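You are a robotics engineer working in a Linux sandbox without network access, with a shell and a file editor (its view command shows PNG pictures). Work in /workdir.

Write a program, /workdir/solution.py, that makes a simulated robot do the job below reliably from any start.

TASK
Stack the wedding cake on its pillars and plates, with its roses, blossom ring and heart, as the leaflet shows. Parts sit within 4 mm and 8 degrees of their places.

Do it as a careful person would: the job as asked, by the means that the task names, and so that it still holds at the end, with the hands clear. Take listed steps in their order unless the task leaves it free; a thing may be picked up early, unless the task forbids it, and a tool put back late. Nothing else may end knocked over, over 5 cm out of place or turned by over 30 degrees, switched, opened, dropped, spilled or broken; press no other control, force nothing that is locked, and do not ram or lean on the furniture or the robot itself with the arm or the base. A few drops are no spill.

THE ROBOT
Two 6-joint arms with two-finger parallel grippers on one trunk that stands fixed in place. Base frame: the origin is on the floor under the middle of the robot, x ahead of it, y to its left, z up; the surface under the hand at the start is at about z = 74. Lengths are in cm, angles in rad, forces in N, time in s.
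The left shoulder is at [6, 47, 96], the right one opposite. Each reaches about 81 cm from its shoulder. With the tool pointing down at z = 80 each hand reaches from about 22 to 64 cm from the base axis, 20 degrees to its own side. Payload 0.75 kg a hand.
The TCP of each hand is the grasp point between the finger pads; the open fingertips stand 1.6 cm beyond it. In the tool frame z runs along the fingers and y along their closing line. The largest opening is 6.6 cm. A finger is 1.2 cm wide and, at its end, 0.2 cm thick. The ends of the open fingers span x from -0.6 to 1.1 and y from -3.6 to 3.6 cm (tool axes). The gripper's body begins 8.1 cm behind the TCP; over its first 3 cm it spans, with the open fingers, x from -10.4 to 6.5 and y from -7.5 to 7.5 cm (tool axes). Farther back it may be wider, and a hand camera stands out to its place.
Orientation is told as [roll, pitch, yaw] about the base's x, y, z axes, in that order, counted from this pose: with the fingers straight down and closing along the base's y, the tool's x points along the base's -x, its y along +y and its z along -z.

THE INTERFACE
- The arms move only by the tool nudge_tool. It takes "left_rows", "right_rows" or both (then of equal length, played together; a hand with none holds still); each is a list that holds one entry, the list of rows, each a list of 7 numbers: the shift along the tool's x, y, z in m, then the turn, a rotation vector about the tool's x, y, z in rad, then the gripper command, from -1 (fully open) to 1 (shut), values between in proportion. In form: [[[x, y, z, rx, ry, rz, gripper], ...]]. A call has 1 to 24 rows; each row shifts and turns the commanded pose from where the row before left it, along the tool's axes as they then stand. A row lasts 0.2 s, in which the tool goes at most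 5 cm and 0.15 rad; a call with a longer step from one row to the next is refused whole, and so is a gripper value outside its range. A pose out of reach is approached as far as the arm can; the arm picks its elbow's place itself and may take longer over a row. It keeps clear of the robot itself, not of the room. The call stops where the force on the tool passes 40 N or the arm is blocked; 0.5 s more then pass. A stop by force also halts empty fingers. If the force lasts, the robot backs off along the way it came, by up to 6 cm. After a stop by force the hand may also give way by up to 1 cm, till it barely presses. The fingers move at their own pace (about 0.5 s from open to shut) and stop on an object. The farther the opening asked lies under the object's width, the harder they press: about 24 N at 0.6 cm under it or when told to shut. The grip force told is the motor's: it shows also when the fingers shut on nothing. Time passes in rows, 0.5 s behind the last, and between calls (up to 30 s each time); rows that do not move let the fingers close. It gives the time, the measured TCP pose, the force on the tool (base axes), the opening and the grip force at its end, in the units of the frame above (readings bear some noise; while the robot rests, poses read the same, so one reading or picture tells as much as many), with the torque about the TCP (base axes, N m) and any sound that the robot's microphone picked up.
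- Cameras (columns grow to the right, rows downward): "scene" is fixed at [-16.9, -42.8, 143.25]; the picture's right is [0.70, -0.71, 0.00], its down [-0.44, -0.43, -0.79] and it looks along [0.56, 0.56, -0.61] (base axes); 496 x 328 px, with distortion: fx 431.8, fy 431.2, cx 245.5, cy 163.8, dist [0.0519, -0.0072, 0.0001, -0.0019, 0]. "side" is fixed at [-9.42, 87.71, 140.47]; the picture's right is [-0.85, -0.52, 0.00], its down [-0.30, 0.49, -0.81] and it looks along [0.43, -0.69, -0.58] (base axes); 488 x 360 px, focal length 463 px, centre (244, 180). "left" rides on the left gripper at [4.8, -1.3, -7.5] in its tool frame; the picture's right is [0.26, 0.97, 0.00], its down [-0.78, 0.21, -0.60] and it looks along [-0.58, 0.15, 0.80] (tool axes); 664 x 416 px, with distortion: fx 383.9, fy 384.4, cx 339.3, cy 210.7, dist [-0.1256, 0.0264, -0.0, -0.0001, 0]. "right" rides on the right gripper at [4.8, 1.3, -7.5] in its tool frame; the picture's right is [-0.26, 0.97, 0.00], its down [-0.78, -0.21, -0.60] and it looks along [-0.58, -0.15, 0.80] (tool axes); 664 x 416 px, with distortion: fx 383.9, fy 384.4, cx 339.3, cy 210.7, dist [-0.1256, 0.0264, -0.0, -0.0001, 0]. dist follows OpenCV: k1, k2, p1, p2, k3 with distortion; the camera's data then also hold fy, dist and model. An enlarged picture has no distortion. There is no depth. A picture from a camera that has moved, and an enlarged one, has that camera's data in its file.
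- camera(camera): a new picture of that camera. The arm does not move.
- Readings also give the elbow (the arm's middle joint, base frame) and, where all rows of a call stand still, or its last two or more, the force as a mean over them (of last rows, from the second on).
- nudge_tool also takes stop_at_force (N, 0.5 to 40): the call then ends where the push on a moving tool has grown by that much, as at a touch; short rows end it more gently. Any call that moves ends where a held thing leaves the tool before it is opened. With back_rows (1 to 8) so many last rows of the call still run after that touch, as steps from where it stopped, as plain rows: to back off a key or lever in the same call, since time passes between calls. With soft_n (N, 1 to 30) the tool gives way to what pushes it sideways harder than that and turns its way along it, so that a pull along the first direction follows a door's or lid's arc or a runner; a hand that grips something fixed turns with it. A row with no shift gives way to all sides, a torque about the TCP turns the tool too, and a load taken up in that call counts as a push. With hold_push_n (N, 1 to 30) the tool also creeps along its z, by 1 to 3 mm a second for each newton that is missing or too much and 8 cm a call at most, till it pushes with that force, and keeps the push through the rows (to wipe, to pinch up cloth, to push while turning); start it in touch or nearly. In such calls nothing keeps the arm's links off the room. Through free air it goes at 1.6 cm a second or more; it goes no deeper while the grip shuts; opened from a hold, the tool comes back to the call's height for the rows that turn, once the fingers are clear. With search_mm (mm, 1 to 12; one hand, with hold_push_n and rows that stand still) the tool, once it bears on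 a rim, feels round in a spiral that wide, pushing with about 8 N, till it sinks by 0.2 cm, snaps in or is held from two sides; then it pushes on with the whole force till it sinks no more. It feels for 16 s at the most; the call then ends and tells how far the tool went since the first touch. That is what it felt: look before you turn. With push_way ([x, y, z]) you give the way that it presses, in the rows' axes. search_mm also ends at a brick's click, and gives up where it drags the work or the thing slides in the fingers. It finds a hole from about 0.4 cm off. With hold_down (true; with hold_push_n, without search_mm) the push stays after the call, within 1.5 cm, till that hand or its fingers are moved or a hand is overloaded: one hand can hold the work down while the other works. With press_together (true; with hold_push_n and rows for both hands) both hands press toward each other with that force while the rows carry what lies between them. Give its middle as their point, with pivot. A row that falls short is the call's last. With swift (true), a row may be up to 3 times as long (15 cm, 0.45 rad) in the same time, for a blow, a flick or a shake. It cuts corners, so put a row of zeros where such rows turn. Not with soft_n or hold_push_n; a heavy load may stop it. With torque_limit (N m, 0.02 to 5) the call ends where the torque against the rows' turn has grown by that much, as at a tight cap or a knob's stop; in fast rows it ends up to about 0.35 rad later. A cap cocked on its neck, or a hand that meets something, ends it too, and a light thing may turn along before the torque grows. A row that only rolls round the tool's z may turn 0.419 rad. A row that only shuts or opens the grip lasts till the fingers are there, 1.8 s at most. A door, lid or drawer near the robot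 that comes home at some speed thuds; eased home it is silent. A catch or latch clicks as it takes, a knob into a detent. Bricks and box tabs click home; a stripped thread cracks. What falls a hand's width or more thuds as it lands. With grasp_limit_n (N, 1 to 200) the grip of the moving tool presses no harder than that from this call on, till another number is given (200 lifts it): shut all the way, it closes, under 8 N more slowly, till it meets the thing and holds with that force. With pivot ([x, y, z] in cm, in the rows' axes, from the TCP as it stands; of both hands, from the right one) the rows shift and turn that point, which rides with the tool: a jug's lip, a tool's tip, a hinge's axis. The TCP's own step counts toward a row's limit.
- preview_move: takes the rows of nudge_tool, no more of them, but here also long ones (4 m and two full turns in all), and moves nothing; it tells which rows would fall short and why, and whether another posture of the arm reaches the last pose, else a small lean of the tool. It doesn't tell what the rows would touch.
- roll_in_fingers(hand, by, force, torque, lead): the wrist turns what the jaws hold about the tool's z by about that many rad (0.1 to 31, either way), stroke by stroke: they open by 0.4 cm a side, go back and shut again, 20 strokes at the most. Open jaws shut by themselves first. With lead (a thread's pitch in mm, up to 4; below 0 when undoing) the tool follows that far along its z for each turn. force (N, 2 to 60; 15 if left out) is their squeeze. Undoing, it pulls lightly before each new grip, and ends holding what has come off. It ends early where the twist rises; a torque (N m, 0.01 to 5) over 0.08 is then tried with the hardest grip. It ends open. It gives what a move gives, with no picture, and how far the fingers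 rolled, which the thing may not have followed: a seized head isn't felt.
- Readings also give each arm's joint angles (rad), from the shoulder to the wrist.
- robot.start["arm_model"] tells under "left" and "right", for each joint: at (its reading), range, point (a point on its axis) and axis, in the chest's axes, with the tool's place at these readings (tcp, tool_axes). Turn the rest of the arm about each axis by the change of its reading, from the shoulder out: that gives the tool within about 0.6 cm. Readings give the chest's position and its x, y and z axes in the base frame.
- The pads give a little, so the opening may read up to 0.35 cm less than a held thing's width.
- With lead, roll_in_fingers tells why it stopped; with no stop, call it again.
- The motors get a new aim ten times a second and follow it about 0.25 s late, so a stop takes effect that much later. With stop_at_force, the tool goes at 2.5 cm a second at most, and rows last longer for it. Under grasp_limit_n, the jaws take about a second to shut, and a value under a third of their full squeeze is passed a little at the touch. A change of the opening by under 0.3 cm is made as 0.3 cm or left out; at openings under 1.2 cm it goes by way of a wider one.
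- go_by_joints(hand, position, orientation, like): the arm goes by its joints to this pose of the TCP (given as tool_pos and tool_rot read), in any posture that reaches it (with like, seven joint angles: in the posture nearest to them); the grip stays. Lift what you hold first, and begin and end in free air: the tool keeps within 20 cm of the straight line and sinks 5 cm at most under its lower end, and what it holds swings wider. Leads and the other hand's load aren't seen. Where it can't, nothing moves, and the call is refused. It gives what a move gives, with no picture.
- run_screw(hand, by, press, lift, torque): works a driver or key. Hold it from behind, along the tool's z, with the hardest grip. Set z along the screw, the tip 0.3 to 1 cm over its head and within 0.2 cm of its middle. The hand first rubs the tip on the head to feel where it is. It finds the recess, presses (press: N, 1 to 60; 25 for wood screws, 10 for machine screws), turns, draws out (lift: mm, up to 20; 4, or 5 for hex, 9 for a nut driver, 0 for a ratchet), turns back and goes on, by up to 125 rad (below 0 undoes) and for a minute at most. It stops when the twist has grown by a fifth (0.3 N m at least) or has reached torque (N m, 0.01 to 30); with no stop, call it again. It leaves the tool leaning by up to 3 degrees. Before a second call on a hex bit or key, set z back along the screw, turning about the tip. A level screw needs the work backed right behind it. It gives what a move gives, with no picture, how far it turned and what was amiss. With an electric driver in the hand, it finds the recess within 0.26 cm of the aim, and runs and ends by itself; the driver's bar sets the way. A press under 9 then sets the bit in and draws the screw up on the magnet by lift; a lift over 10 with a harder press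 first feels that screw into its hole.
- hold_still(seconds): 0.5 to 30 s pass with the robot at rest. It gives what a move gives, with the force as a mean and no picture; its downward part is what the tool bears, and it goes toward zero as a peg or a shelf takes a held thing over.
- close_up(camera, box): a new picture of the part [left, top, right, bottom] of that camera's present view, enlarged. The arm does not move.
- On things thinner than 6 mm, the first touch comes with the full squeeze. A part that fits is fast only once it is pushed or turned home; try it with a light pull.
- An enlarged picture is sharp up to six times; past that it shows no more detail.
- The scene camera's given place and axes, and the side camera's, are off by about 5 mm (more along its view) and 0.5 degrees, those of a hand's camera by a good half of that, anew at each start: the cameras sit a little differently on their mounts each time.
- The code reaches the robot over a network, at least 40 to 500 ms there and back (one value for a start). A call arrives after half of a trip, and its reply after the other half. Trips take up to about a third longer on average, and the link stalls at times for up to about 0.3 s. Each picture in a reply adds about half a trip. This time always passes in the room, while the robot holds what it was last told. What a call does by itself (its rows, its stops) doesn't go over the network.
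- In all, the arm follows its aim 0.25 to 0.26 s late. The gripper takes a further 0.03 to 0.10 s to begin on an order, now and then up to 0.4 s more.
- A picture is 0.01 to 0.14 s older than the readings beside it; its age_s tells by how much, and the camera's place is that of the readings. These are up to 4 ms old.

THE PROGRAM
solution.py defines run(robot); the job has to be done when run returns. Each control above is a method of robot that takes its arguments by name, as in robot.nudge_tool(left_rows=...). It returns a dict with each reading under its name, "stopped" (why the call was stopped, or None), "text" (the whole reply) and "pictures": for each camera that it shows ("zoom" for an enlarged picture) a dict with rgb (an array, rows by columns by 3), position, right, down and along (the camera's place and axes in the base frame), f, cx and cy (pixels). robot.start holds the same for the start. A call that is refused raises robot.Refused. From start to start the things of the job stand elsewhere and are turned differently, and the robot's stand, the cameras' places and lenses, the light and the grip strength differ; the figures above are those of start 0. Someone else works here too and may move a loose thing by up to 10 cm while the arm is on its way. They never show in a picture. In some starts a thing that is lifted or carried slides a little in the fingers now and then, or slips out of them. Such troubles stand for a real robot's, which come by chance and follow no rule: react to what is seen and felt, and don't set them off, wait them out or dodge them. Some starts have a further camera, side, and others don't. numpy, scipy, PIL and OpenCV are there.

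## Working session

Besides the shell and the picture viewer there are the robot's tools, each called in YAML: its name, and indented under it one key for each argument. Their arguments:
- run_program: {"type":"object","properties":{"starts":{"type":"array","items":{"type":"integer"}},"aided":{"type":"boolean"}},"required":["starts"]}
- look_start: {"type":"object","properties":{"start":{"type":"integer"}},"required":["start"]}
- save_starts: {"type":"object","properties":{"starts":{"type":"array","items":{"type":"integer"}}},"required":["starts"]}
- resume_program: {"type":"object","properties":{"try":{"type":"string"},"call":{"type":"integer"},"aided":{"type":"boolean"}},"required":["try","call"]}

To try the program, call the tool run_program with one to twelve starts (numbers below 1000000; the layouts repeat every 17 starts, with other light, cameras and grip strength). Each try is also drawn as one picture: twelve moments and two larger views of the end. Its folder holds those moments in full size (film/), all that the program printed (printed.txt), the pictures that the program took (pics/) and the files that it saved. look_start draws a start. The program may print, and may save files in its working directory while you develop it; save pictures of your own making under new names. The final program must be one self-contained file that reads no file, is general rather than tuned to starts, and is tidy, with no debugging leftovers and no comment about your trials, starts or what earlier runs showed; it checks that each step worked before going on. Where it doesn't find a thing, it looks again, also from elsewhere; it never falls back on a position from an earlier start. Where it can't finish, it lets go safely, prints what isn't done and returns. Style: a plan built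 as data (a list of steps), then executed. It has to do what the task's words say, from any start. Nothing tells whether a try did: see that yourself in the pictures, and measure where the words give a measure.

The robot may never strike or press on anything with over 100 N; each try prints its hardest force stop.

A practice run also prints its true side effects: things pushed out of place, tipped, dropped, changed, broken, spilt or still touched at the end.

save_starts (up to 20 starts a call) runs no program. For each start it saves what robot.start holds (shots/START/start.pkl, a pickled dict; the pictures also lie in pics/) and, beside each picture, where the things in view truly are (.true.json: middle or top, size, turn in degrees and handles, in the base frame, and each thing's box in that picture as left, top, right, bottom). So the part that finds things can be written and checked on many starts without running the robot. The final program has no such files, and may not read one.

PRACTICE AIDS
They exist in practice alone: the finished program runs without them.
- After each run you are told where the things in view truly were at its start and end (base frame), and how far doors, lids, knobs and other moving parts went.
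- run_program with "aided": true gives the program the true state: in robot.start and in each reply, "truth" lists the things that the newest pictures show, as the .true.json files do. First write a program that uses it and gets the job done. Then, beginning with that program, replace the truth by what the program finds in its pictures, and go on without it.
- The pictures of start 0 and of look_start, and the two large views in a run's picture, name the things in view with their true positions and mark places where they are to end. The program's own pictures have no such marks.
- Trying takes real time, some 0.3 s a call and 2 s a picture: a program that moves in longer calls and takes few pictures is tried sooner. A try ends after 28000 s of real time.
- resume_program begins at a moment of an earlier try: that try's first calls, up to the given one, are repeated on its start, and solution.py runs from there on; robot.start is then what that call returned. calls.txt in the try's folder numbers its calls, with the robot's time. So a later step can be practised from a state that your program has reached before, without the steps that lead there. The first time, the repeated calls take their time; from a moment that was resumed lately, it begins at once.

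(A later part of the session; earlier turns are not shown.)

```bash
cd /workdir; ls; wc -l src/*.py; cat src/a_frames.py src/f_arm.py
```

```text
G.pkl
base.py
c1.py
c2.py
c3.py
cal7.pkl
core.py
dev_job.py
dev_rec.py
dev_survey.py
dl.py
dv.py
exp7.py
f1.py
g1.py
g2.py
g3.py
g4.py
geo.py
gfit.py
held.pkl
kin.py
mk.sh
mont.py
pics
plot.py
runs
shots
solution.py
src
start0
sub.py
surv.py
survey_run.py
t1.py
t10.py
t11.py
t12.py
t13.py
t14.py
t15.py
t16.py
t17.py
t2.py
t3.py
t4.py
t5.py
t6.py
t7.py
t8.py
t9.py
view
  213 src/a_frames.py
  107 src/b_solids.py
  129 src/c_shapes.py
  325 src/d_vision.py
  209 src/e_room.py
  119 src/f_arm.py
  263 src/g_find.py
  170 src/h_bench.py
  128 src/i_grasp.py
  194 src/j_job.py
 1857 total
"""Stacks the wedding cake as its leaflet shows.

Everything is found in the hand cameras' pictures by fitting solid models to their edges. A survey
calibrates both arms on the bottom tier and finds the parts. Each part is then grasped, held over
its place, measured there by both cameras, lowered in, released and checked. Lengths are in cm.
"""
import itertools
from dataclasses import dataclass

import cv2
import numpy as np
from scipy import ndimage
from scipy.optimize import least_squares, linear_sum_assignment
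from scipy.spatial.transform import Rotation

HANDS = ("left", "right")
OTHER = {"left": "right", "right": "left"}
UP = np.array([0.0, 0.0, 1.0])
TABLE = 74.0
TRAY_TOP = TABLE + 0.8
WIDE_OPEN = 6.6
PAD = np.array([0.3, 0.0, 1.2])


# ---------------------------------------------------------------- frames

def unit(v):
    return v / (np.linalg.norm(v, axis=-1, keepdims=True) + 1e-12)


def cross(a, b):
    return a[..., [1, 2, 0]] * b[..., [2, 0, 1]] - a[..., [2, 0, 1]] * b[..., [1, 2, 0]]


def about(axis, angle):
    """Rotation matrices about the x, y or z axis (0, 1, 2)."""
    c, s = np.cos(angle), np.sin(angle)
    i, j = (axis + 1) % 3, (axis + 2) % 3
    turn = np.zeros(np.shape(angle) + (3, 3))
    turn[..., axis, axis] = 1
    turn[..., i, i] = turn[..., j, j] = c
    turn[..., j, i], turn[..., i, j] = s, -s
    return turn


def frame(place=(0, 0, 0), turn=np.eye(3)):
    place = np.asarray(place, float)
    pose = np.zeros(np.broadcast_shapes(place.shape[:-1], turn.shape[:-2]) + (4, 4))
    pose[..., :3, :3], pose[..., :3, 3], pose[..., 3, 3] = turn, place, 1
    return pose


def standing(place, yaw=0.0):
    return frame(place, about(2, yaw))


def pointing(place, axis):
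    """A frame whose z runs along the axis and whose y is level."""
    axis = unit(np.asarray(axis, float))
    return frame(place, about(2, np.arctan2(axis[1], axis[0])) @ about(1, np.arccos(np.clip(axis[2], -1, 1))))


def inverse(pose):
    back = np.swapaxes(pose[..., :3, :3], -1, -2)
    return frame(-(back @ pose[..., :3, 3:])[..., 0], back)


def carry(pose, points):
    return np.asarray(points, float) @ np.swapaxes(pose[..., :3, :3], -1, -2) + (
        pose[..., None, :3, 3] if np.ndim(points) > 1 else pose[..., :3, 3])


def shifted(pose, shift):
    moved = pose.copy()
    moved[..., :3, 3] += shift
    return moved


def twisted(pose, twist):
    """Shifts a pose by twist[:3] and turns it about its own origin by twist[3:]."""
    return frame(pose[:3, 3] + twist[:3], cv2.Rodrigues(np.array(twist[3:], float))[0] @ pose[:3, :3])


def twist_between(start, end):
    turn = Rotation.from_matrix(end[:3, :3] @ start[:3, :3].T).as_rotvec()
    return np.r_[end[:3, 3] - start[:3, 3], turn]


def yaw_of(pose):
    return np.arctan2(pose[1, 0] - pose[0, 1], pose[0, 0] + pose[1, 1])


def lean_of(pose):
    return np.arccos(np.clip(pose[2, 2], -1, 1))


def wrapped(angle, period=2 * np.pi):
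    return (angle + period / 2) % period - period / 2


def circle(radius, count, phase=0.0):
    angles = phase + 2 * np.pi * np.arange(count) / count
    return radius * np.c_[np.cos(angles), np.sin(angles)]


# ---------------------------------------------------------------- kinematics

SHOULDER = {"left": np.array([6.0, 47.0, 96.0]), "right": np.array([6.0, -47.0, 96.0])}
SIDE = {"left": 1, "right": -1}
UPPER_ARM, FOREARM, WRIST_TO_TCP = np.array([5.955, 0.0, 30.0]), 30.0, 19.97
JOINT_LOW = np.array([-3.054, -1.815, 0.035, -3.054, -1.833, -3.054])
JOINT_HIGH = np.array([3.054, 1.222, 3.107, 3.054, 2.199, 3.054])
FLANGE_TO_TOOL = np.array([[0, 0, 1.0], [0, 1, 0], [-1, 0, 0]])
FINGERS_DOWN = np.diag([-1.0, 1.0, -1.0])


def chain(hand, q):
    """The tool's pose, and each joint's axis and a point on it."""
    sign = -SIDE[hand]
    waist = about(2, sign * q[0])
    upper = waist @ about(1, q[1])
    fore = upper @ about(1, q[2] - np.pi / 2)
    rolled = fore @ about(0, sign * q[3])
    bent = rolled @ about(1, q[4])
    elbow = SHOULDER[hand] + upper @ UPPER_ARM
    wrist = elbow + fore[:, 0] * FOREARM
    tool = frame(wrist + bent[:, 0] * WRIST_TO_TCP, bent @ about(0, sign * q[5]) @ FLANGE_TO_TOOL)
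    axes = np.array([sign * UP, waist[:, 1], waist[:, 1], sign * fore[:, 0], rolled[:, 1], sign * bent[:, 0]])
    return tool, axes, np.array([SHOULDER[hand], SHOULDER[hand], elbow, wrist, wrist, wrist])


def joints_for(hand, tool):
    """Elbow-up joint angles for tool poses; NaN where they are out of reach."""
    sign = -SIDE[hand]
    wrist = tool[..., :3, 3] - tool[..., :3, 2] * WRIST_TO_TCP - SHOULDER[hand]
    waist, radius = np.arctan2(wrist[..., 1], wrist[..., 0]), np.hypot(wrist[..., 0], wrist[..., 1])
    upper, kink = np.linalg.norm(UPPER_ARM), np.arctan2(UPPER_ARM[0], UPPER_ARM[2])
    cosine = ((wrist ** 2).sum(-1) - upper ** 2 - FOREARM ** 2) / (2 * upper * FOREARM)
    bend = np.arccos(np.where(abs(cosine) <= 1, cosine, np.nan))
    shoulder = (np.arctan2(radius, wrist[..., 2]) - kink
                - np.arctan2(FOREARM * np.sin(bend), upper + FOREARM * np.cos(bend)))
    fore = about(2, waist) @ about(1, shoulder + bend + kink - np.pi / 2)
    rest = np.swapaxes(fore, -1, -2) @ tool[..., :3, :3] @ FLANGE_TO_TOOL.T
    return np.stack([sign * waist, shoulder, bend + kink,
                     sign * np.arctan2(rest[..., 1, 0], -rest[..., 2, 0]),
                     np.arccos(np.clip(rest[..., 0, 0], -1, 1)),
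                     sign * np.arctan2(rest[..., 0, 1], rest[..., 0, 2])], -1)


def tool_turn(heading, tilt, roll=0.0):
    """Fingers tilted from straight down toward the heading; at roll 0 the camera is underneath."""
    return about(2, heading) @ about(1, -np.asarray(tilt)) @ FINGERS_DOWN @ about(2, roll)


def read_pose(reply, hand):
    return frame(reply[hand + "_tool_pos"],
                 Rotation.from_euler("xyz", reply[hand + "_tool_rot"]).as_matrix() @ FINGERS_DOWN)


def camera_pose(picture):
    axes = np.array([picture["right"], picture["down"], picture["along"]], float).T
    return frame(picture["position"], Rotation.from_matrix(axes).as_matrix())


class Calibration:
    """Where an arm's tool and camera truly are: joint offsets, sag under gravity and the camera's seat."""

    SPREAD = np.r_[[0.02] * 3, [0.04] * 3, 0.0005, 0.001, 0.02, 0.02, [0.3] * 3, [0.008] * 3]

    def __init__(self, hand, mount):
        self.hand, self.given_mount = hand, mount
        self.values = np.zeros(16)
        self.info = np.diag(self.SPREAD ** -2.0)

    def loads(self, q):
        tool, axes, points = chain(self.hand, q)
        masses = ((0.8, (points[1] + points[2]) / 2, 2), (0.9, (points[2] + points[3]) / 2, 3),
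                  (1.0, points[3] + 8 * tool[:3, 2] - tool[:3, 0], 6))
        torque = np.zeros(6)
        for mass, centre, carriers in masses:
            torque[:carriers] += (cross(centre - points, -0.0981 * mass * UP) * axes).sum(1)[:carriers]
        return np.diag(torque)[:, 1:5]

    def offsets(self, q):
        return self.values[:6] + self.loads(q) @ self.values[6:10]

    def tool(self, q):
        return chain(self.hand, q + self.offsets(q))[0]

    def joints(self, tool):
        """The joint readings at which the tool truly has this pose; for many poses, without the sag."""
        q = joints_for(self.hand, tool) - self.values[:6]
        return q - self.loads(q) @ self.values[6:10] if q.ndim == 1 else q

    def mount(self):
        return twisted(self.given_mount, self.values[10:])

    def sensitivity(self, q):
        """How the values move the tool, and the camera besides, as twists about the TCP."""
        tool, axes, points = chain(self.hand, q + self.offsets(q))
        by_joint = np.vstack([cross(axes, tool[:3, 3] - points).T, axes.T])
        turn = tool[:3, :3]
        seat = np.zeros((6, 16))
        seat[:3, 10:13] = seat[3:, 13:] = turn
        seat[:3, 13:] = cross(turn @ self.mount()[:3, 3], turn.T).T
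        return np.hstack([by_joint, by_joint @ self.loads(q), np.zeros((6, 6))]), seat

    def error(self):
        return self.values

    def update(self, step):
        self.values = self.values + step



# ---------------------------------------------------------------- an arm

class Trouble(Exception):
    """A step did not go as planned."""


def white_balance(rgb):
    colours = cv2.blur(rgb, (5, 5)).reshape(-1, 3).astype(float)
    colours = colours[colours.max(1) < 245]
    white = colours[colours.min(1) >= np.percentile(colours.min(1), 92)].mean(0)
    return white.mean() / white


class Arm:
    """Moves an arm by its joint readings, making up for the play that friction leaves in the joints."""

    def __init__(self, robot, hand):
        self.robot, self.hand = robot, hand
        self.lens = robot.start["pictures"][hand]
        self.calibration = Calibration(hand, inverse(read_pose(robot.start, hand)) @ camera_pose(self.lens))
        self.other = self.balance = None
        self.grip, self.held = -1.0, None
        self.read(robot.start)
        self.command, self.slack = self.q, Slack()

    def read(self, reply):
        self.q = joints_for(self.hand, read_pose(reply, self.hand))
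        self.opening = reply[self.hand + "_gripper_width"]

    def tool(self):
        return self.posture().tool()

    def joints(self, tool):
        """The joint readings for a tool pose near the present one."""
        return self.calibration.joints(twisted(tool, -self.slack.twist))

    def rest(self):
        return np.array([-0.15, -0.2, 1.75, 0.0, 1.35, 0.0])

    def posture(self):
        return Posture(self.calibration, self.q, self.opening, self.slack)

    def field_of_view(self):
        """Which directions the camera sees past the fingers, on a grid of slopes from -1 to 1."""
        u, v = np.meshgrid(*[np.linspace(-1, 1, 41)] * 2)
        mount = self.calibration.mount()
        points = carry(mount, 20 * np.c_[u.ravel(), v.ravel(), np.ones(u.size)])
        free = (abs(u) < 0.88) & (abs(v) < 0.55)
        for finger in fingers_of(self.hand, self.opening):
            back = inverse(finger.pose)
            free &= ~finger.shape.hides(carry(back, mount[:3, 3]), carry(back, points), 0.3).reshape(u.shape)
        return free

    def play(self, q):
        """How far each joint trails its command while it moves."""
        load = abs(self.calibration.loads(q).sum(1))
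        return np.radians([0.15, 0.45 + 0.07 * load[1], 0.4, 0.03, 0.18, 0.22])

    def rows_between(self, one, two):
        move = inverse(one) @ two
        turn = Rotation.from_matrix(move[:3, :3]).as_rotvec()
        count = int(max(np.linalg.norm(move[:3, 3]) / 4.8, np.linalg.norm(turn) / 0.145)) + 1
        return [[*(Rotation.from_rotvec(-turn * k / count).apply(move[:3, 3]) / count / 100), *(turn / count), self.grip]
                for k in range(count)]

    def send(self, rows, **options):
        rows = np.array(rows, float).tolist()
        for start in range(0, len(rows), 24):
            reply = self.robot.nudge_tool(**{self.hand + "_rows": [rows[start:start + 24]]}, **options)
            self.read(reply)
            self.other.read(reply)
            if reply["stopped"]:
                break
        return reply["stopped"]

    def follow(self, path, eagerness=0.85, rests=0):
        """Passes through these joint readings, a row each."""
        rows, previous, lag = [], self.q, np.clip(self.command - self.q, -self.play(self.q), self.play(self.q))
        pose = chain(self.hand, previous + lag)[0]
        for q in path:
            moving = abs(q - previous) > 0.0006
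            lag = lag + moving * eagerness * (np.sign(q - previous) * self.play(q) - lag)
            previous, before, pose = q, pose, chain(self.hand, q + lag)[0]
            rows += self.rows_between(before, pose)
        stopped = self.send(rows + [[0] * 6 + [self.grip]] * rests)
        self.command = self.q if stopped else previous + lag
        if stopped:
            raise Trouble(f"the {self.hand} arm was stopped: {stopped}")

    def glide(self, tool, step=0.7, tolerance=0.05, corrections=3):
        """Goes a short way along a line, and corrects what friction leaves of it."""
        start, twist = self.tool(), twist_between(self.tool(), tool)
        distance = np.linalg.norm(twist[:3]) + 5 * np.linalg.norm(twist[3:])
        shares = np.linspace(0, 1, int(distance / step) + 2)[1:]
        path = np.array([self.joints(twisted(start, share * twist)) for share in shares])
        if not np.isfinite(path).all():
            raise Trouble(f"the {self.hand} arm does not reach")
        self.slack = Slack(0.05 + 0.02 * distance, 0.002 + 0.0005 * distance, self.slack.twist)
        self.follow(path, 0.85 if distance > 0.4 else 0.65, rests=2)
        for _ in range(corrections):
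            if np.linalg.norm(carry(self.tool(), PAD) - carry(tool, PAD)) > tolerance:
                self.follow(path[-1:], 0.55, rests=2)

    def set_opening(self, opening, force=200):
        self.grip = float(np.clip(1 - 2 * opening / WIDE_OPEN, -1, 1))
        self.send([[0] * 6 + [self.grip]] * 2, grasp_limit_n=force)

    def frame_around(self, centre, radius):
        """The box of the camera's picture that holds this ball."""
        height, width = self.lens["rgb"].shape[:2]
        local = carry(inverse(self.tool() @ self.calibration.mount()), centre)
        flat = local[:2] / max(local[2], 1.0)
        bend = 1 + self.lens["dist"][0] * (flat @ flat) + self.lens["dist"][1] * (flat @ flat) ** 2
        share = np.clip(2 * radius * self.lens["f"] / max(local[2], 1.0) / height, 0.2, 1)
        half = share * np.array([width, height]) / 2
        middle = np.clip(flat * bend * self.lens["f"] + [self.lens["cx"], self.lens["cy"]], half, [width, height] - half)
        return np.round(np.r_[middle - half, middle + half]).astype(int).tolist()
```

```bash
cd /workdir; cat src/j_job.py; cat dev_job.py; cat mk.sh; cat dl.py
```

```text
# ---------------------------------------------------------------- the job

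FIRM_GRIP, GENTLE_GRIP = 200, 15
PLAIN_EDGES = ("bottom", "middle", "top", "large", "small", "long", "short")


class Lost(Trouble):
    """A part is not where it was believed to be."""

    def __init__(self, part, place):
        super().__init__(f"a part ({part.kind}) is not where it should be")
        self.part, self.place = part, place


def nearest_turn(seat, pose, order):
    """The seat, turned about its axis toward the pose in steps that look the same (any turn, for a round part)."""
    yaw = yaw_of(inverse(seat) @ pose)
    return seat @ standing((0, 0, 0), yaw if order == AROUND else yaw - wrapped(yaw, 2 * np.pi / order))


class Job(Bench):
    """Carries out the steps of the plan."""

    def stacked(self):
        return [self.cake] + [thing for thing in self.things if thing.seat]

    def support(self, step):
        return next(thing for thing in self.stacked() if thing.kind == step.support)

    def seat(self, step, spot):
        """A part's pose when it is in place: a plate's lies over the pillars as they stand."""
        support = self.support(step)
        seat = support.pose @ frame([*step.spots[spot], step.height])
        if step.kind in ("large", "small"):
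            tops = [carry(thing.pose, HEIGHT[thing.kind] * UP) for thing in self.things
                    if thing.seat and thing.kind in ("long", "short") and thing.seat[0].support == step.support]
            seat[:2, 3] = np.mean(tops, 0)[:2]
        if step.kind == "heart":
            seat = standing(seat[:3, 3], np.pi / 2 + wrapped(yaw_of(self.cake.pose), np.pi / 2))
        return seat

    def measure(self, views, parts=(), slide=0.0):
        """Fits these parts, and what is stacked near the top of the cake, to the views."""
        stacked = [thing for thing in self.stacked() if thing.kind in PLAIN_EDGES and thing not in parts]
        for thing in stacked:
            thing.expect(spread([0.08, 0.08, 0.03], [0.008, 0.008, 0.015]))
        loose = [thing for thing in stacked if thing is not self.cake]
        fit(views, [*stacked, *parts], self.things, [*loose, *parts], slide=slide)

    def vantages(self, arm, step, seat, hover):
        """Two tool poses from which the other hand sees a part over its seat, and the way between them."""
        watcher = arm.other
        entry = carry(seat, (step.depth + 0.25) * UP)
        if step.kind in ("large", "small"):
            points = carry(seat, ring_at(PEGS[step.support], step.depth + 0.25))
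        else:
            points = entry + ring_at(circle(0.3, 3), 0.0)
        target = entry - (1.0 if step.depth > 2 else 0.0) * UP
        bodies = [(thing.shape, thing.pose) for thing in self.things if not thing.holder and thing.seat is None]
        bodies += [(thing.shape, thing.pose) for thing in self.things if thing.seat]
        bodies += [*arm_bodies(arm.hand, hover, 2.5), (SHAPES[step.kind], shifted(seat, (step.depth + 0.7) * UP))]
        screens = Room(bodies)
        room = Room(bodies + [body for shift in ([0, 0, 2.5], [0, 0, -step.depth - 0.5], -STAND_OFF * hover[:3, 2])
                              for body in arm_bodies(arm.hand, shifted(hover, shift), 4.5)])
        far = 3 if step.kind in LARGE else 0
        tools = gazes(watcher, target, (14 + far, 18 + far, 24 + far), (6, 15, 27, 42), aims=(0.25, 0.5))
        known = np.tile(np.eye(3) / 80 ** 2, (len(points), 1, 1)) + 0.3 * insight(sight_lines(arm, hover[None], points))[0]
        found = []
        for _ in range(2):
            tool, learnt = best_gaze(watcher, room, screens, tools, points, known, travel=0.01)
            if tool is None:
                raise Trouble(f"the {watcher.hand} hand has nowhere to watch from")
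            found.insert(0, tool)
            known, tools = known + learnt, tools[np.linalg.norm(tools[:, :3, 3] - tool[:3, 3], axis=1) > 3]
        return found

    def placing(self, arm, step, seat, in_hand, opening, order):
        """The easiest of the turns in which a part that lies so in the hand can go to its seat."""
        poses = seat @ standing((0, 0, 0), np.arange(order) * 2 * np.pi / order)
        tools = poses @ inverse(in_hand)
        room = self.room(arm, without=[arm.held], alone=True)
        costs = working_costs(arm, room, tools, opening, step.depth + HOVER, np.zeros(order))
        if not np.isfinite(costs).any():
            raise Trouble(f"the {arm.hand} arm cannot bring the part to its place")
        effort = 0.1 * abs(np.nan_to_num(arm.calibration.joints(tools)) - arm.q).max(1)
        return poses[(costs + effort).argmin()]

    def watch(self, watcher, step, seat):
        return self.look(watcher, carry(seat, step.depth * UP), 3.0 + SHAPES[step.kind].radius)

    def pick(self, handling):
        """Looks at the part from close by, takes it and lifts it. Returns False if it had to be planned anew."""
        arm, part = handling.arm, handling.part
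        back = frame([0, 0, -STAND_OFF])
        arm.set_opening(min(handling.width + max(handling.gap, 1.6), WIDE_OPEN))
        self.travel(arm, arm.calibration.joints(part.pose @ handling.grasp @ back))
        believed, view = part.pose, self.look(arm)
        level = lean_of(part.pose) < 0.03
        arm.slack.info = Slack().info
        part.expect(spread([0.5, 0.5, 0.05], [0.01, 0.01, 0.05]) if level else spread([0.4, 0.4, 0.1], 0.04))
        fit([view], [part], self.things, [part], slide=0.8)
        if part.score < 0.4 * USUAL[part.kind][0]:
            raise Lost(part, believed[:3, 3])
        if handling.gap < 1.6:
            arm.set_opening(handling.width + handling.gap)
        tool = part.pose @ handling.grasp
        arm.glide(tool @ frame([0, 0, -2.0]), tolerance=0.12, corrections=1)
        arm.glide(tool, tolerance=0.08, corrections=2)
        arm.set_opening(0, FIRM_GRIP if part.kind in LARGE else GENTLE_GRIP)
        if abs(arm.opening - handling.width) > 0.55:
            arm.set_opening(handling.width + handling.gap)
            arm.glide(tool @ back, corrections=0)
            raise Lost(part, believed[:3, 3])
        in_hand = inverse(arm.tool()) @ part.pose
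        in_hand[1, 3] = inverse(handling.grasp)[1, 3]
        part.pose, part.holder, part.seat, arm.held = in_hand, arm.hand, None, part
        part.expect(spread([0.3, 0.12, 0.3], [0.04, 0.12, 0.05]))
        arm.glide(shifted(arm.tool(), 3.0 * UP), step=0.5, corrections=0)

    def align(self, handling, step, height, views):
        """Holds the part upright at this height over its seat, as both cameras see it. Returns what is left over."""
        arm, part = handling.arm, handling.part
        for _ in range(4):
            seat = nearest_turn(self.seat(step, handling.spot), arm.tool() @ part.pose, handling.order)
            arm.glide(shifted(seat, height * UP) @ inverse(part.pose), step=0.4, corrections=3 if height > step.depth else 1)
            views[:] = views[-3:] + [self.look(arm), self.watch(arm.other, step, seat)]
            part.expect(spread(0.1, 0.04))
            self.measure(views, [part])
            pose = arm.tool() @ part.pose
            seat = nearest_turn(self.seat(step, handling.spot), pose, handling.order)
            miss = twist_between(pose, shifted(seat, height * UP))
            if np.linalg.norm(miss[:2]) < 0.09 and abs(miss[2]) < 0.15 and np.linalg.norm(miss[3:]) < 0.035:
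                break
        return miss

    def place(self, handling, step, vantages):
        """Carries the held part over its seat, measures it there, lowers it in and lets go."""
        arm, part, watcher = handling.arm, handling.part, handling.arm.other
        seat = self.placing(arm, step, self.seat(step, handling.spot), part.pose, handling.width + 0.9, handling.order)
        self.travel(arm, arm.calibration.joints(shifted(seat, (step.depth + HOVER) * UP) @ inverse(part.pose)))
        views = []
        for tool in vantages:
            if np.linalg.norm(twist_between(watcher.tool(), tool)) > 1.5:
                self.travel(watcher, watcher.calibration.joints(tool))
            views.append(self.watch(watcher, step, shifted(seat, 0.7 * UP)))
        views.append(self.look(arm))
        self.measure(views, [part], slide=0.8)
        self.align(handling, step, step.depth + 0.4, views)
        if step.depth > 1.5:
            self.align(handling, step, step.depth - 0.7, views)
        self.align(handling, step, 0.1, views)
        part.pose, part.holder, arm.held = arm.tool() @ part.pose, None, None
        arm.set_opening(handling.width + 0.9)
        arm.glide(arm.tool() @ frame([0, 0, -STAND_OFF]), corrections=0)
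        self.check(step, handling.spot, part, [self.look(arm), self.watch(watcher, step, seat)])

    def check(self, step, spot, part, views):
        """Marks a part as stacked if the views show it in its seat."""
        order = SYMMETRY.get(part.kind, AROUND)
        part.expect(spread(0.15, 0.05))
        self.measure(views, [part], slide=0.3)
        miss = twist_between(part.pose, nearest_turn(self.seat(step, spot), part.pose, order))
        if part.score < 0.4 * USUAL[part.kind][0]:
            raise Lost(part, part.place)
        if np.linalg.norm(miss[:3]) < 0.36 and np.linalg.norm(miss[3:]) < 0.125:
            part.seat = step, spot

    def advance(self, step, spots):
        """Brings one more part of this step to one of the free spots."""
        parts = [thing for thing in self.things if thing.kind == step.kind and not thing.seat]
        seats = {spot: self.seat(step, spot) for spot in spots}
        handling = choose_handling(self, step, parts, seats, SYMMETRY.get(step.kind, AROUND))
        if handling is None and step.kind == "heart":
            handling = choose_handling(self, step, parts, seats, AROUND)
        if handling is None:
            raise Trouble(f"no hand can bring a part of {step.name} to its place")
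        arm, watcher, in_hand = handling.arm, handling.arm.other, inverse(handling.grasp)
        seat = self.placing(arm, step, seats[handling.spot], in_hand, handling.width + 0.9, handling.order)
        if watcher.opening < WIDE_OPEN - 0.5:
            self.travel(watcher, watcher.rest())
            watcher.set_opening(WIDE_OPEN)
        vantages = self.vantages(arm, step, seat, shifted(seat, (step.depth + 0.5) * UP) @ handling.grasp)
        self.pick(handling)
        self.place(handling, step, vantages)

    def perform(self, step):
        for _ in range(len(step.spots) + 1):
            spots = [spot for spot in range(len(step.spots)) if all(t.seat != (step, spot) for t in self.things)]
            if not spots:
                return
            self.advance(step, spots)
        raise Trouble(f"{step.name} would not go into place")


# ---- dev
import pickle,time,resource,traceback,copy,gzip
LOG=[];FITS=[];np.set_printoptions(precision=2,suppress=True,linewidth=200);NOTE=open('notes.txt','w')
def note(*a): print(len(LOG),*a,file=NOTE,flush=True)
def slim(r):
    r={a:b for a,b in r.items() if a!='text'}
    if r.get('pictures'): r['pictures']={c:{a:(b if a!='rgb' else b.shape) for a,b in p.items()} for c,p in r['pictures'].items()}
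    return r
class Rec:
    def __init__(s,robot): s._r=robot;s.start=robot.start;s.Refused=robot.Refused;LOG.append(('start',{},slim(robot.start)))
    def __getattr__(s,n):
        def f(**k):
            r=getattr(s._r,n)(**k);LOG.append((n,k,slim(r)))
            if r.get('stopped') or r.get('sound'): note('STOP',r.get('stopped'),r.get('sound'),r['text'][:200])
            return r
        return f
import sys,types
_m=sys.modules['core']=types.ModuleType('core')
for _c in(Thing,View,Slack,Posture,Calibration): _c.__module__='core';setattr(_m,_c.__name__,_c)
Thing.__getstate__=lambda s:{k:(v if k!='seat' or v is None else (v[0].name,v[1])) for k,v in s.__dict__.items() if k!='shape'}
View.__getstate__=lambda s:{k:v for k,v in s.__dict__.items() if k!='image'}
_vi=View.__init__
def vi(s,*a): _vi(s,*a);s.call=len(LOG)-1
View.__init__=vi
_fit=fit;WORK=[0]
def fit(views,things,scene=(),loose=(),**k):
    if WORK[0] and not k.get('steady'): FITS.append((len(LOG),pickle.dumps((views,things,scene,loose,k))))
    _fit(views,things,scene,loose,**k)
    if WORK[0] and not k.get('steady'): note('   fit#%d'%(len(FITS)-1),len(views),' '.join('%s %.2f/%d'%(t.kind[:3],t.score,t.seen) for t in things if t.seen>3 and(t is things[-1] or t.kind not in('long','short'))),'moved',things[-1].error()*[10,10,10,57,57,57],'slack',views[-1].postures[views[-1].hand].slack.twist*[10,10,10,57,57,57])
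def wrap(cls,name,before=None,after=None):
    g=getattr(cls,name)
    def f(s,*a,**k):
        if before: before(s,*a,**k)
        n=len(LOG);r=g(s,*a,**k)
        if after: after(s,r,len(LOG)-n,*a,**k)
        return r
    setattr(cls,name,f)
wrap(Arm,'glide',after=lambda s,r,n,tool,**k:note('     glide',n,twist_between(s.tool(),tool)*[10,10,10,57,57,57]))
wrap(Arm,'set_opening',after=lambda s,r,n,o,*a:o==0 and note('  shut',round(s.opening,2)))
wrap(Job,'pick',before=lambda s,h:note('PICK',h.part.kind,h.arm.hand,h.part.place,'lean %.0f'%np.degrees(lean_of(h.part.pose)),'tilt %.0f'%np.degrees(np.arccos(min(1,-h.grasp[2,2]))),'up'*bool(h.grasp[2,0]>0.01),'spot',h.spot,'gap',h.gap,'cost %.1f'%h.cost))
wrap(Job,'align',after=lambda s,r,n,h,st,ht,v:note('  align %.2f'%ht,r*[10,10,10,57,57,57]))
wrap(Job,'check',after=lambda s,r,n,st,sp,p,v:note('  CHECK',bool(p.seat),twist_between(nearest_turn(s.seat(st,sp),p.pose,SYMMETRY.get(p.kind,24)),p.pose)*[10,10,10,57,57,57]))
def dump(J):
    pickle.dump((LOG,FITS),gzip.open('log.pkl.gz','wb',1))
def run(robot):
    t=time.time();J=Job(Rec(robot))
    try:
        J.survey();WORK[0]=1;note('SURVEY missing',J.missing());pickle.dump((J.things,{h:(a.calibration,a.balance) for h,a in J.arms.items()}),open('survey.pkl','wb'))
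        for st in PLAN[:NSTEPS]: J.perform(st);dump(J)
    except Exception as e: print(traceback.format_exc()[-700:]);note('EXC',traceback.format_exc())
    finally:
        dump(J);print('stacked',len(J.stacked())-1,round(time.time()-t),'s cpu',round(time.process_time()),'MB',resource.getrusage(0).ru_maxrss//1000,'pics',[n for n,_,_ in LOG].count('close_up'),'calls',len(LOG),'t',[r['t'] for _,_,r in LOG if 't' in r][-1])
NSTEPS=11
cat src/*.py > core.py
cat core.py "$@" > solution.py
import pickle,time,sys,os
from PIL import Image
import core
from core import *
np.set_printoptions(precision=2,suppress=True,linewidth=200)
class Replay:
        s.L=pickle.load(open(path+'/log.pkl','rb'));s.start=s.L[0][2];s.k=0
    def __getattr__(s,n):
        def f(**k):
            s.k+=1
            if s.k>=len(s.L): raise EOFError
            assert s.L[s.k][0]==n,(s.k,n,s.L[s.k][0]);return s.L[s.k][2]
        return f
def rawviews(path):
    R=Replay(path);B=Bench(R);V=[]
    for n,k,r in R.L[1:]:
        if n=='close_up':
            a=B.arms[k['camera']];p=r['pictures']['zoom'];a.q=joints_for(a.hand,camera_pose(p)@inverse(a.calibration.given_mount))
            if a.balance is None: a.balance=white_balance(p['rgb'])
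            V.append(View(a.hand,p,{h:e.posture() for h,e in B.arms.items()},a.balance))
        else:
            for a in B.arms.values():
                a.read(r)
                if a.hand+'_rows' in k: a.slack=Slack()
    return B,V,R.start.get('truth')
def draw(view,things,scene=(),z=1,box=None,fingers=False,gamma=1):
    im=(255*(view.image/255)**gamma).astype(np.uint8);x0=y0=0
    if box is not None: x0,y0,x1,y1=[int(b) for b in box];x0=max(x0,0);y0=max(y0,0);im=im[y0:y1,x0:x1]
    im=cv2.resize(im,None,fx=z,fy=z,interpolation=cv2.INTER_CUBIC if z>=1 else cv2.INTER_AREA)
    sc=list(dict.fromkeys([*scene,*things]))
    for t in list(things)+(view.grippers if fingers else []):
        ln=view.outline(t,sc)
        for p in ln.pixels:
            cv2.circle(im,tuple(np.round(((p-[x0,y0]+0.5)*z-0.5)*16).astype(int).tolist()),10,(255,0,0) if t.holder is None else (0,255,255),-1,cv2.LINE_AA,4)
    return im
def grid(ims,out='view/a.png',cols=3):
    H=max(i.shape[0] for i in ims);W=max(i.shape[1] for i in ims);M=np.zeros((H*((len(ims)+cols-1)//cols),W*cols,3),np.uint8)
    for k,i in enumerate(ims): M[k//cols*H:k//cols*H+i.shape[0],k%cols*W:k%cols*W+i.shape[1]]=i
    Image.fromarray(M).save(out)
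def truthpose(t):
    kind={'bot':'bottom','pin':'pink','red':'red','lon':'long','lar':'large','mid':'middle','sho':'short'}[t['name'][:3]]
    return kind,np.array(t['centre']),t
def calib(path):
    B,V,T=rawviews(path);F=[spot_cake(v) for v in V[:-16]];k=[i for i,f in enumerate(F) if f][0]
    B.cake=cake=Thing('bottom',F[k][0]).expect(spread([3,3,0.01],[0.001,0.001,0.1]));B.things=[cake];U={h:[] for h in HANDS}
    for h in HANDS:
        X=[]
        for v in [v for v in V[k+1:] if v.hand==h][:-8]:
            v.refresh();f=spot_cake(v)
            if f: X.append((v,*f[1:]));U[h].append(v)
        calibrate_on_marks(X,cake);fit(U[h],[cake],loose=[cake] if h=='left' else [],calibrate=True,slide=0.9,reach=(0.4,0.3,0.2))
    C=U['left']+U['right'];fit(C,[cake],loose=[cake],calibrate=True)
    S=[v for h in HANDS for v in [v for v in V if v.hand==h][-8:]]
    for v in V: v.refresh()
    return B,C,S,T,k
import gzip,json
def _ts(s,d): s.__dict__.update(d);s.shape=SHAPES[s.kind]
Thing.__setstate__=_ts
def load(path): return pickle.load(gzip.open(path+'/log.pkl.gz'))
def picfile(path,LOG,call):
    F=sorted((f for f in os.listdir(path+'/pics') if f.endswith('_zoom.png')),key=lambda f:int(f.split('_')[0]))
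    return f'{path}/pics/'+F[sum(n=='close_up' for n,_,_ in LOG[:call])]
def getfit(path,k,L=None):
    LOG,FITS=L or load(path);views,things,scene,loose,kw=pickle.loads(FITS[k][1])
    for v in views:
        rgb=np.array(Image.open(picfile(path,LOG,v.call)).convert('RGB'))
        v.image=cv2.convertScaleAbs(cv2.GaussianBlur(rgb.astype(np.float32),(0,0),0.8)*np.float32(v.balance/np.min(v.balance)))
    return views,things,scene,loose,kw
def showfit(path,ks,z=0.6,cols=4,pre=False,last=None,gamma=0.75):
    L=load(path);ims=[]
    for k in ks:
        views,things,scene,loose,kw=getfit(path,k,L)
        if not pre: fit(views,things,scene,loose,**kw)
        ims+=[draw(v,things,scene,z=z,gamma=gamma) for v in (views[-last:] if last else views)]
    grid(ims,cols=cols)
class Replay2:
        s.path=path;s.L=load(path)[0];s.k=0;s.start=s.L[0][2]
        for c,p in s.start['pictures'].items(): p['rgb']=np.zeros(p['rgb'],np.uint8)
    def __getattr__(s,n):
        def f(**k):
            s.k+=1
            if s.k>=len(s.L): raise EOFError
            assert s.L[s.k][0]==n,(s.k,n,s.L[s.k][0]);r=s.L[s.k][2]
            if n=='close_up': r={'pictures':{'zoom':dict(r['pictures']['zoom'],rgb=np.array(Image.open(picfile(s.path,s.L,s.k)).convert('RGB')))}}
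            return r
        return f
def state(path,k=-1,upto=None):
    """Job as it was at fit k, with the arms as read at call upto"""
    R=Replay2(path);L=load(path);J=Job(R);_,cal=pickle.load(open(path+'/survey.pkl','rb'))
    views,things,scene,loose,kw=getfit(path,k,L);fit(views,things,scene,loose,**kw)
    J.things=scene;J.cake=scene[0];J.unknown=[];J.doubt=(0.25,0.007)
    for t in scene:
        if t.seat: t.seat=([s for s in PLAN if s.name==t.seat[0]][0],t.seat[1])
    for h,a in J.arms.items():
        a.calibration,a.balance=cal[h];a.held=next((t for t in scene if t.holder==h),None)
        for n,_,r in L[0][:upto]:
            if h+'_tool_pos' in r: a.read(r)
    return J
```

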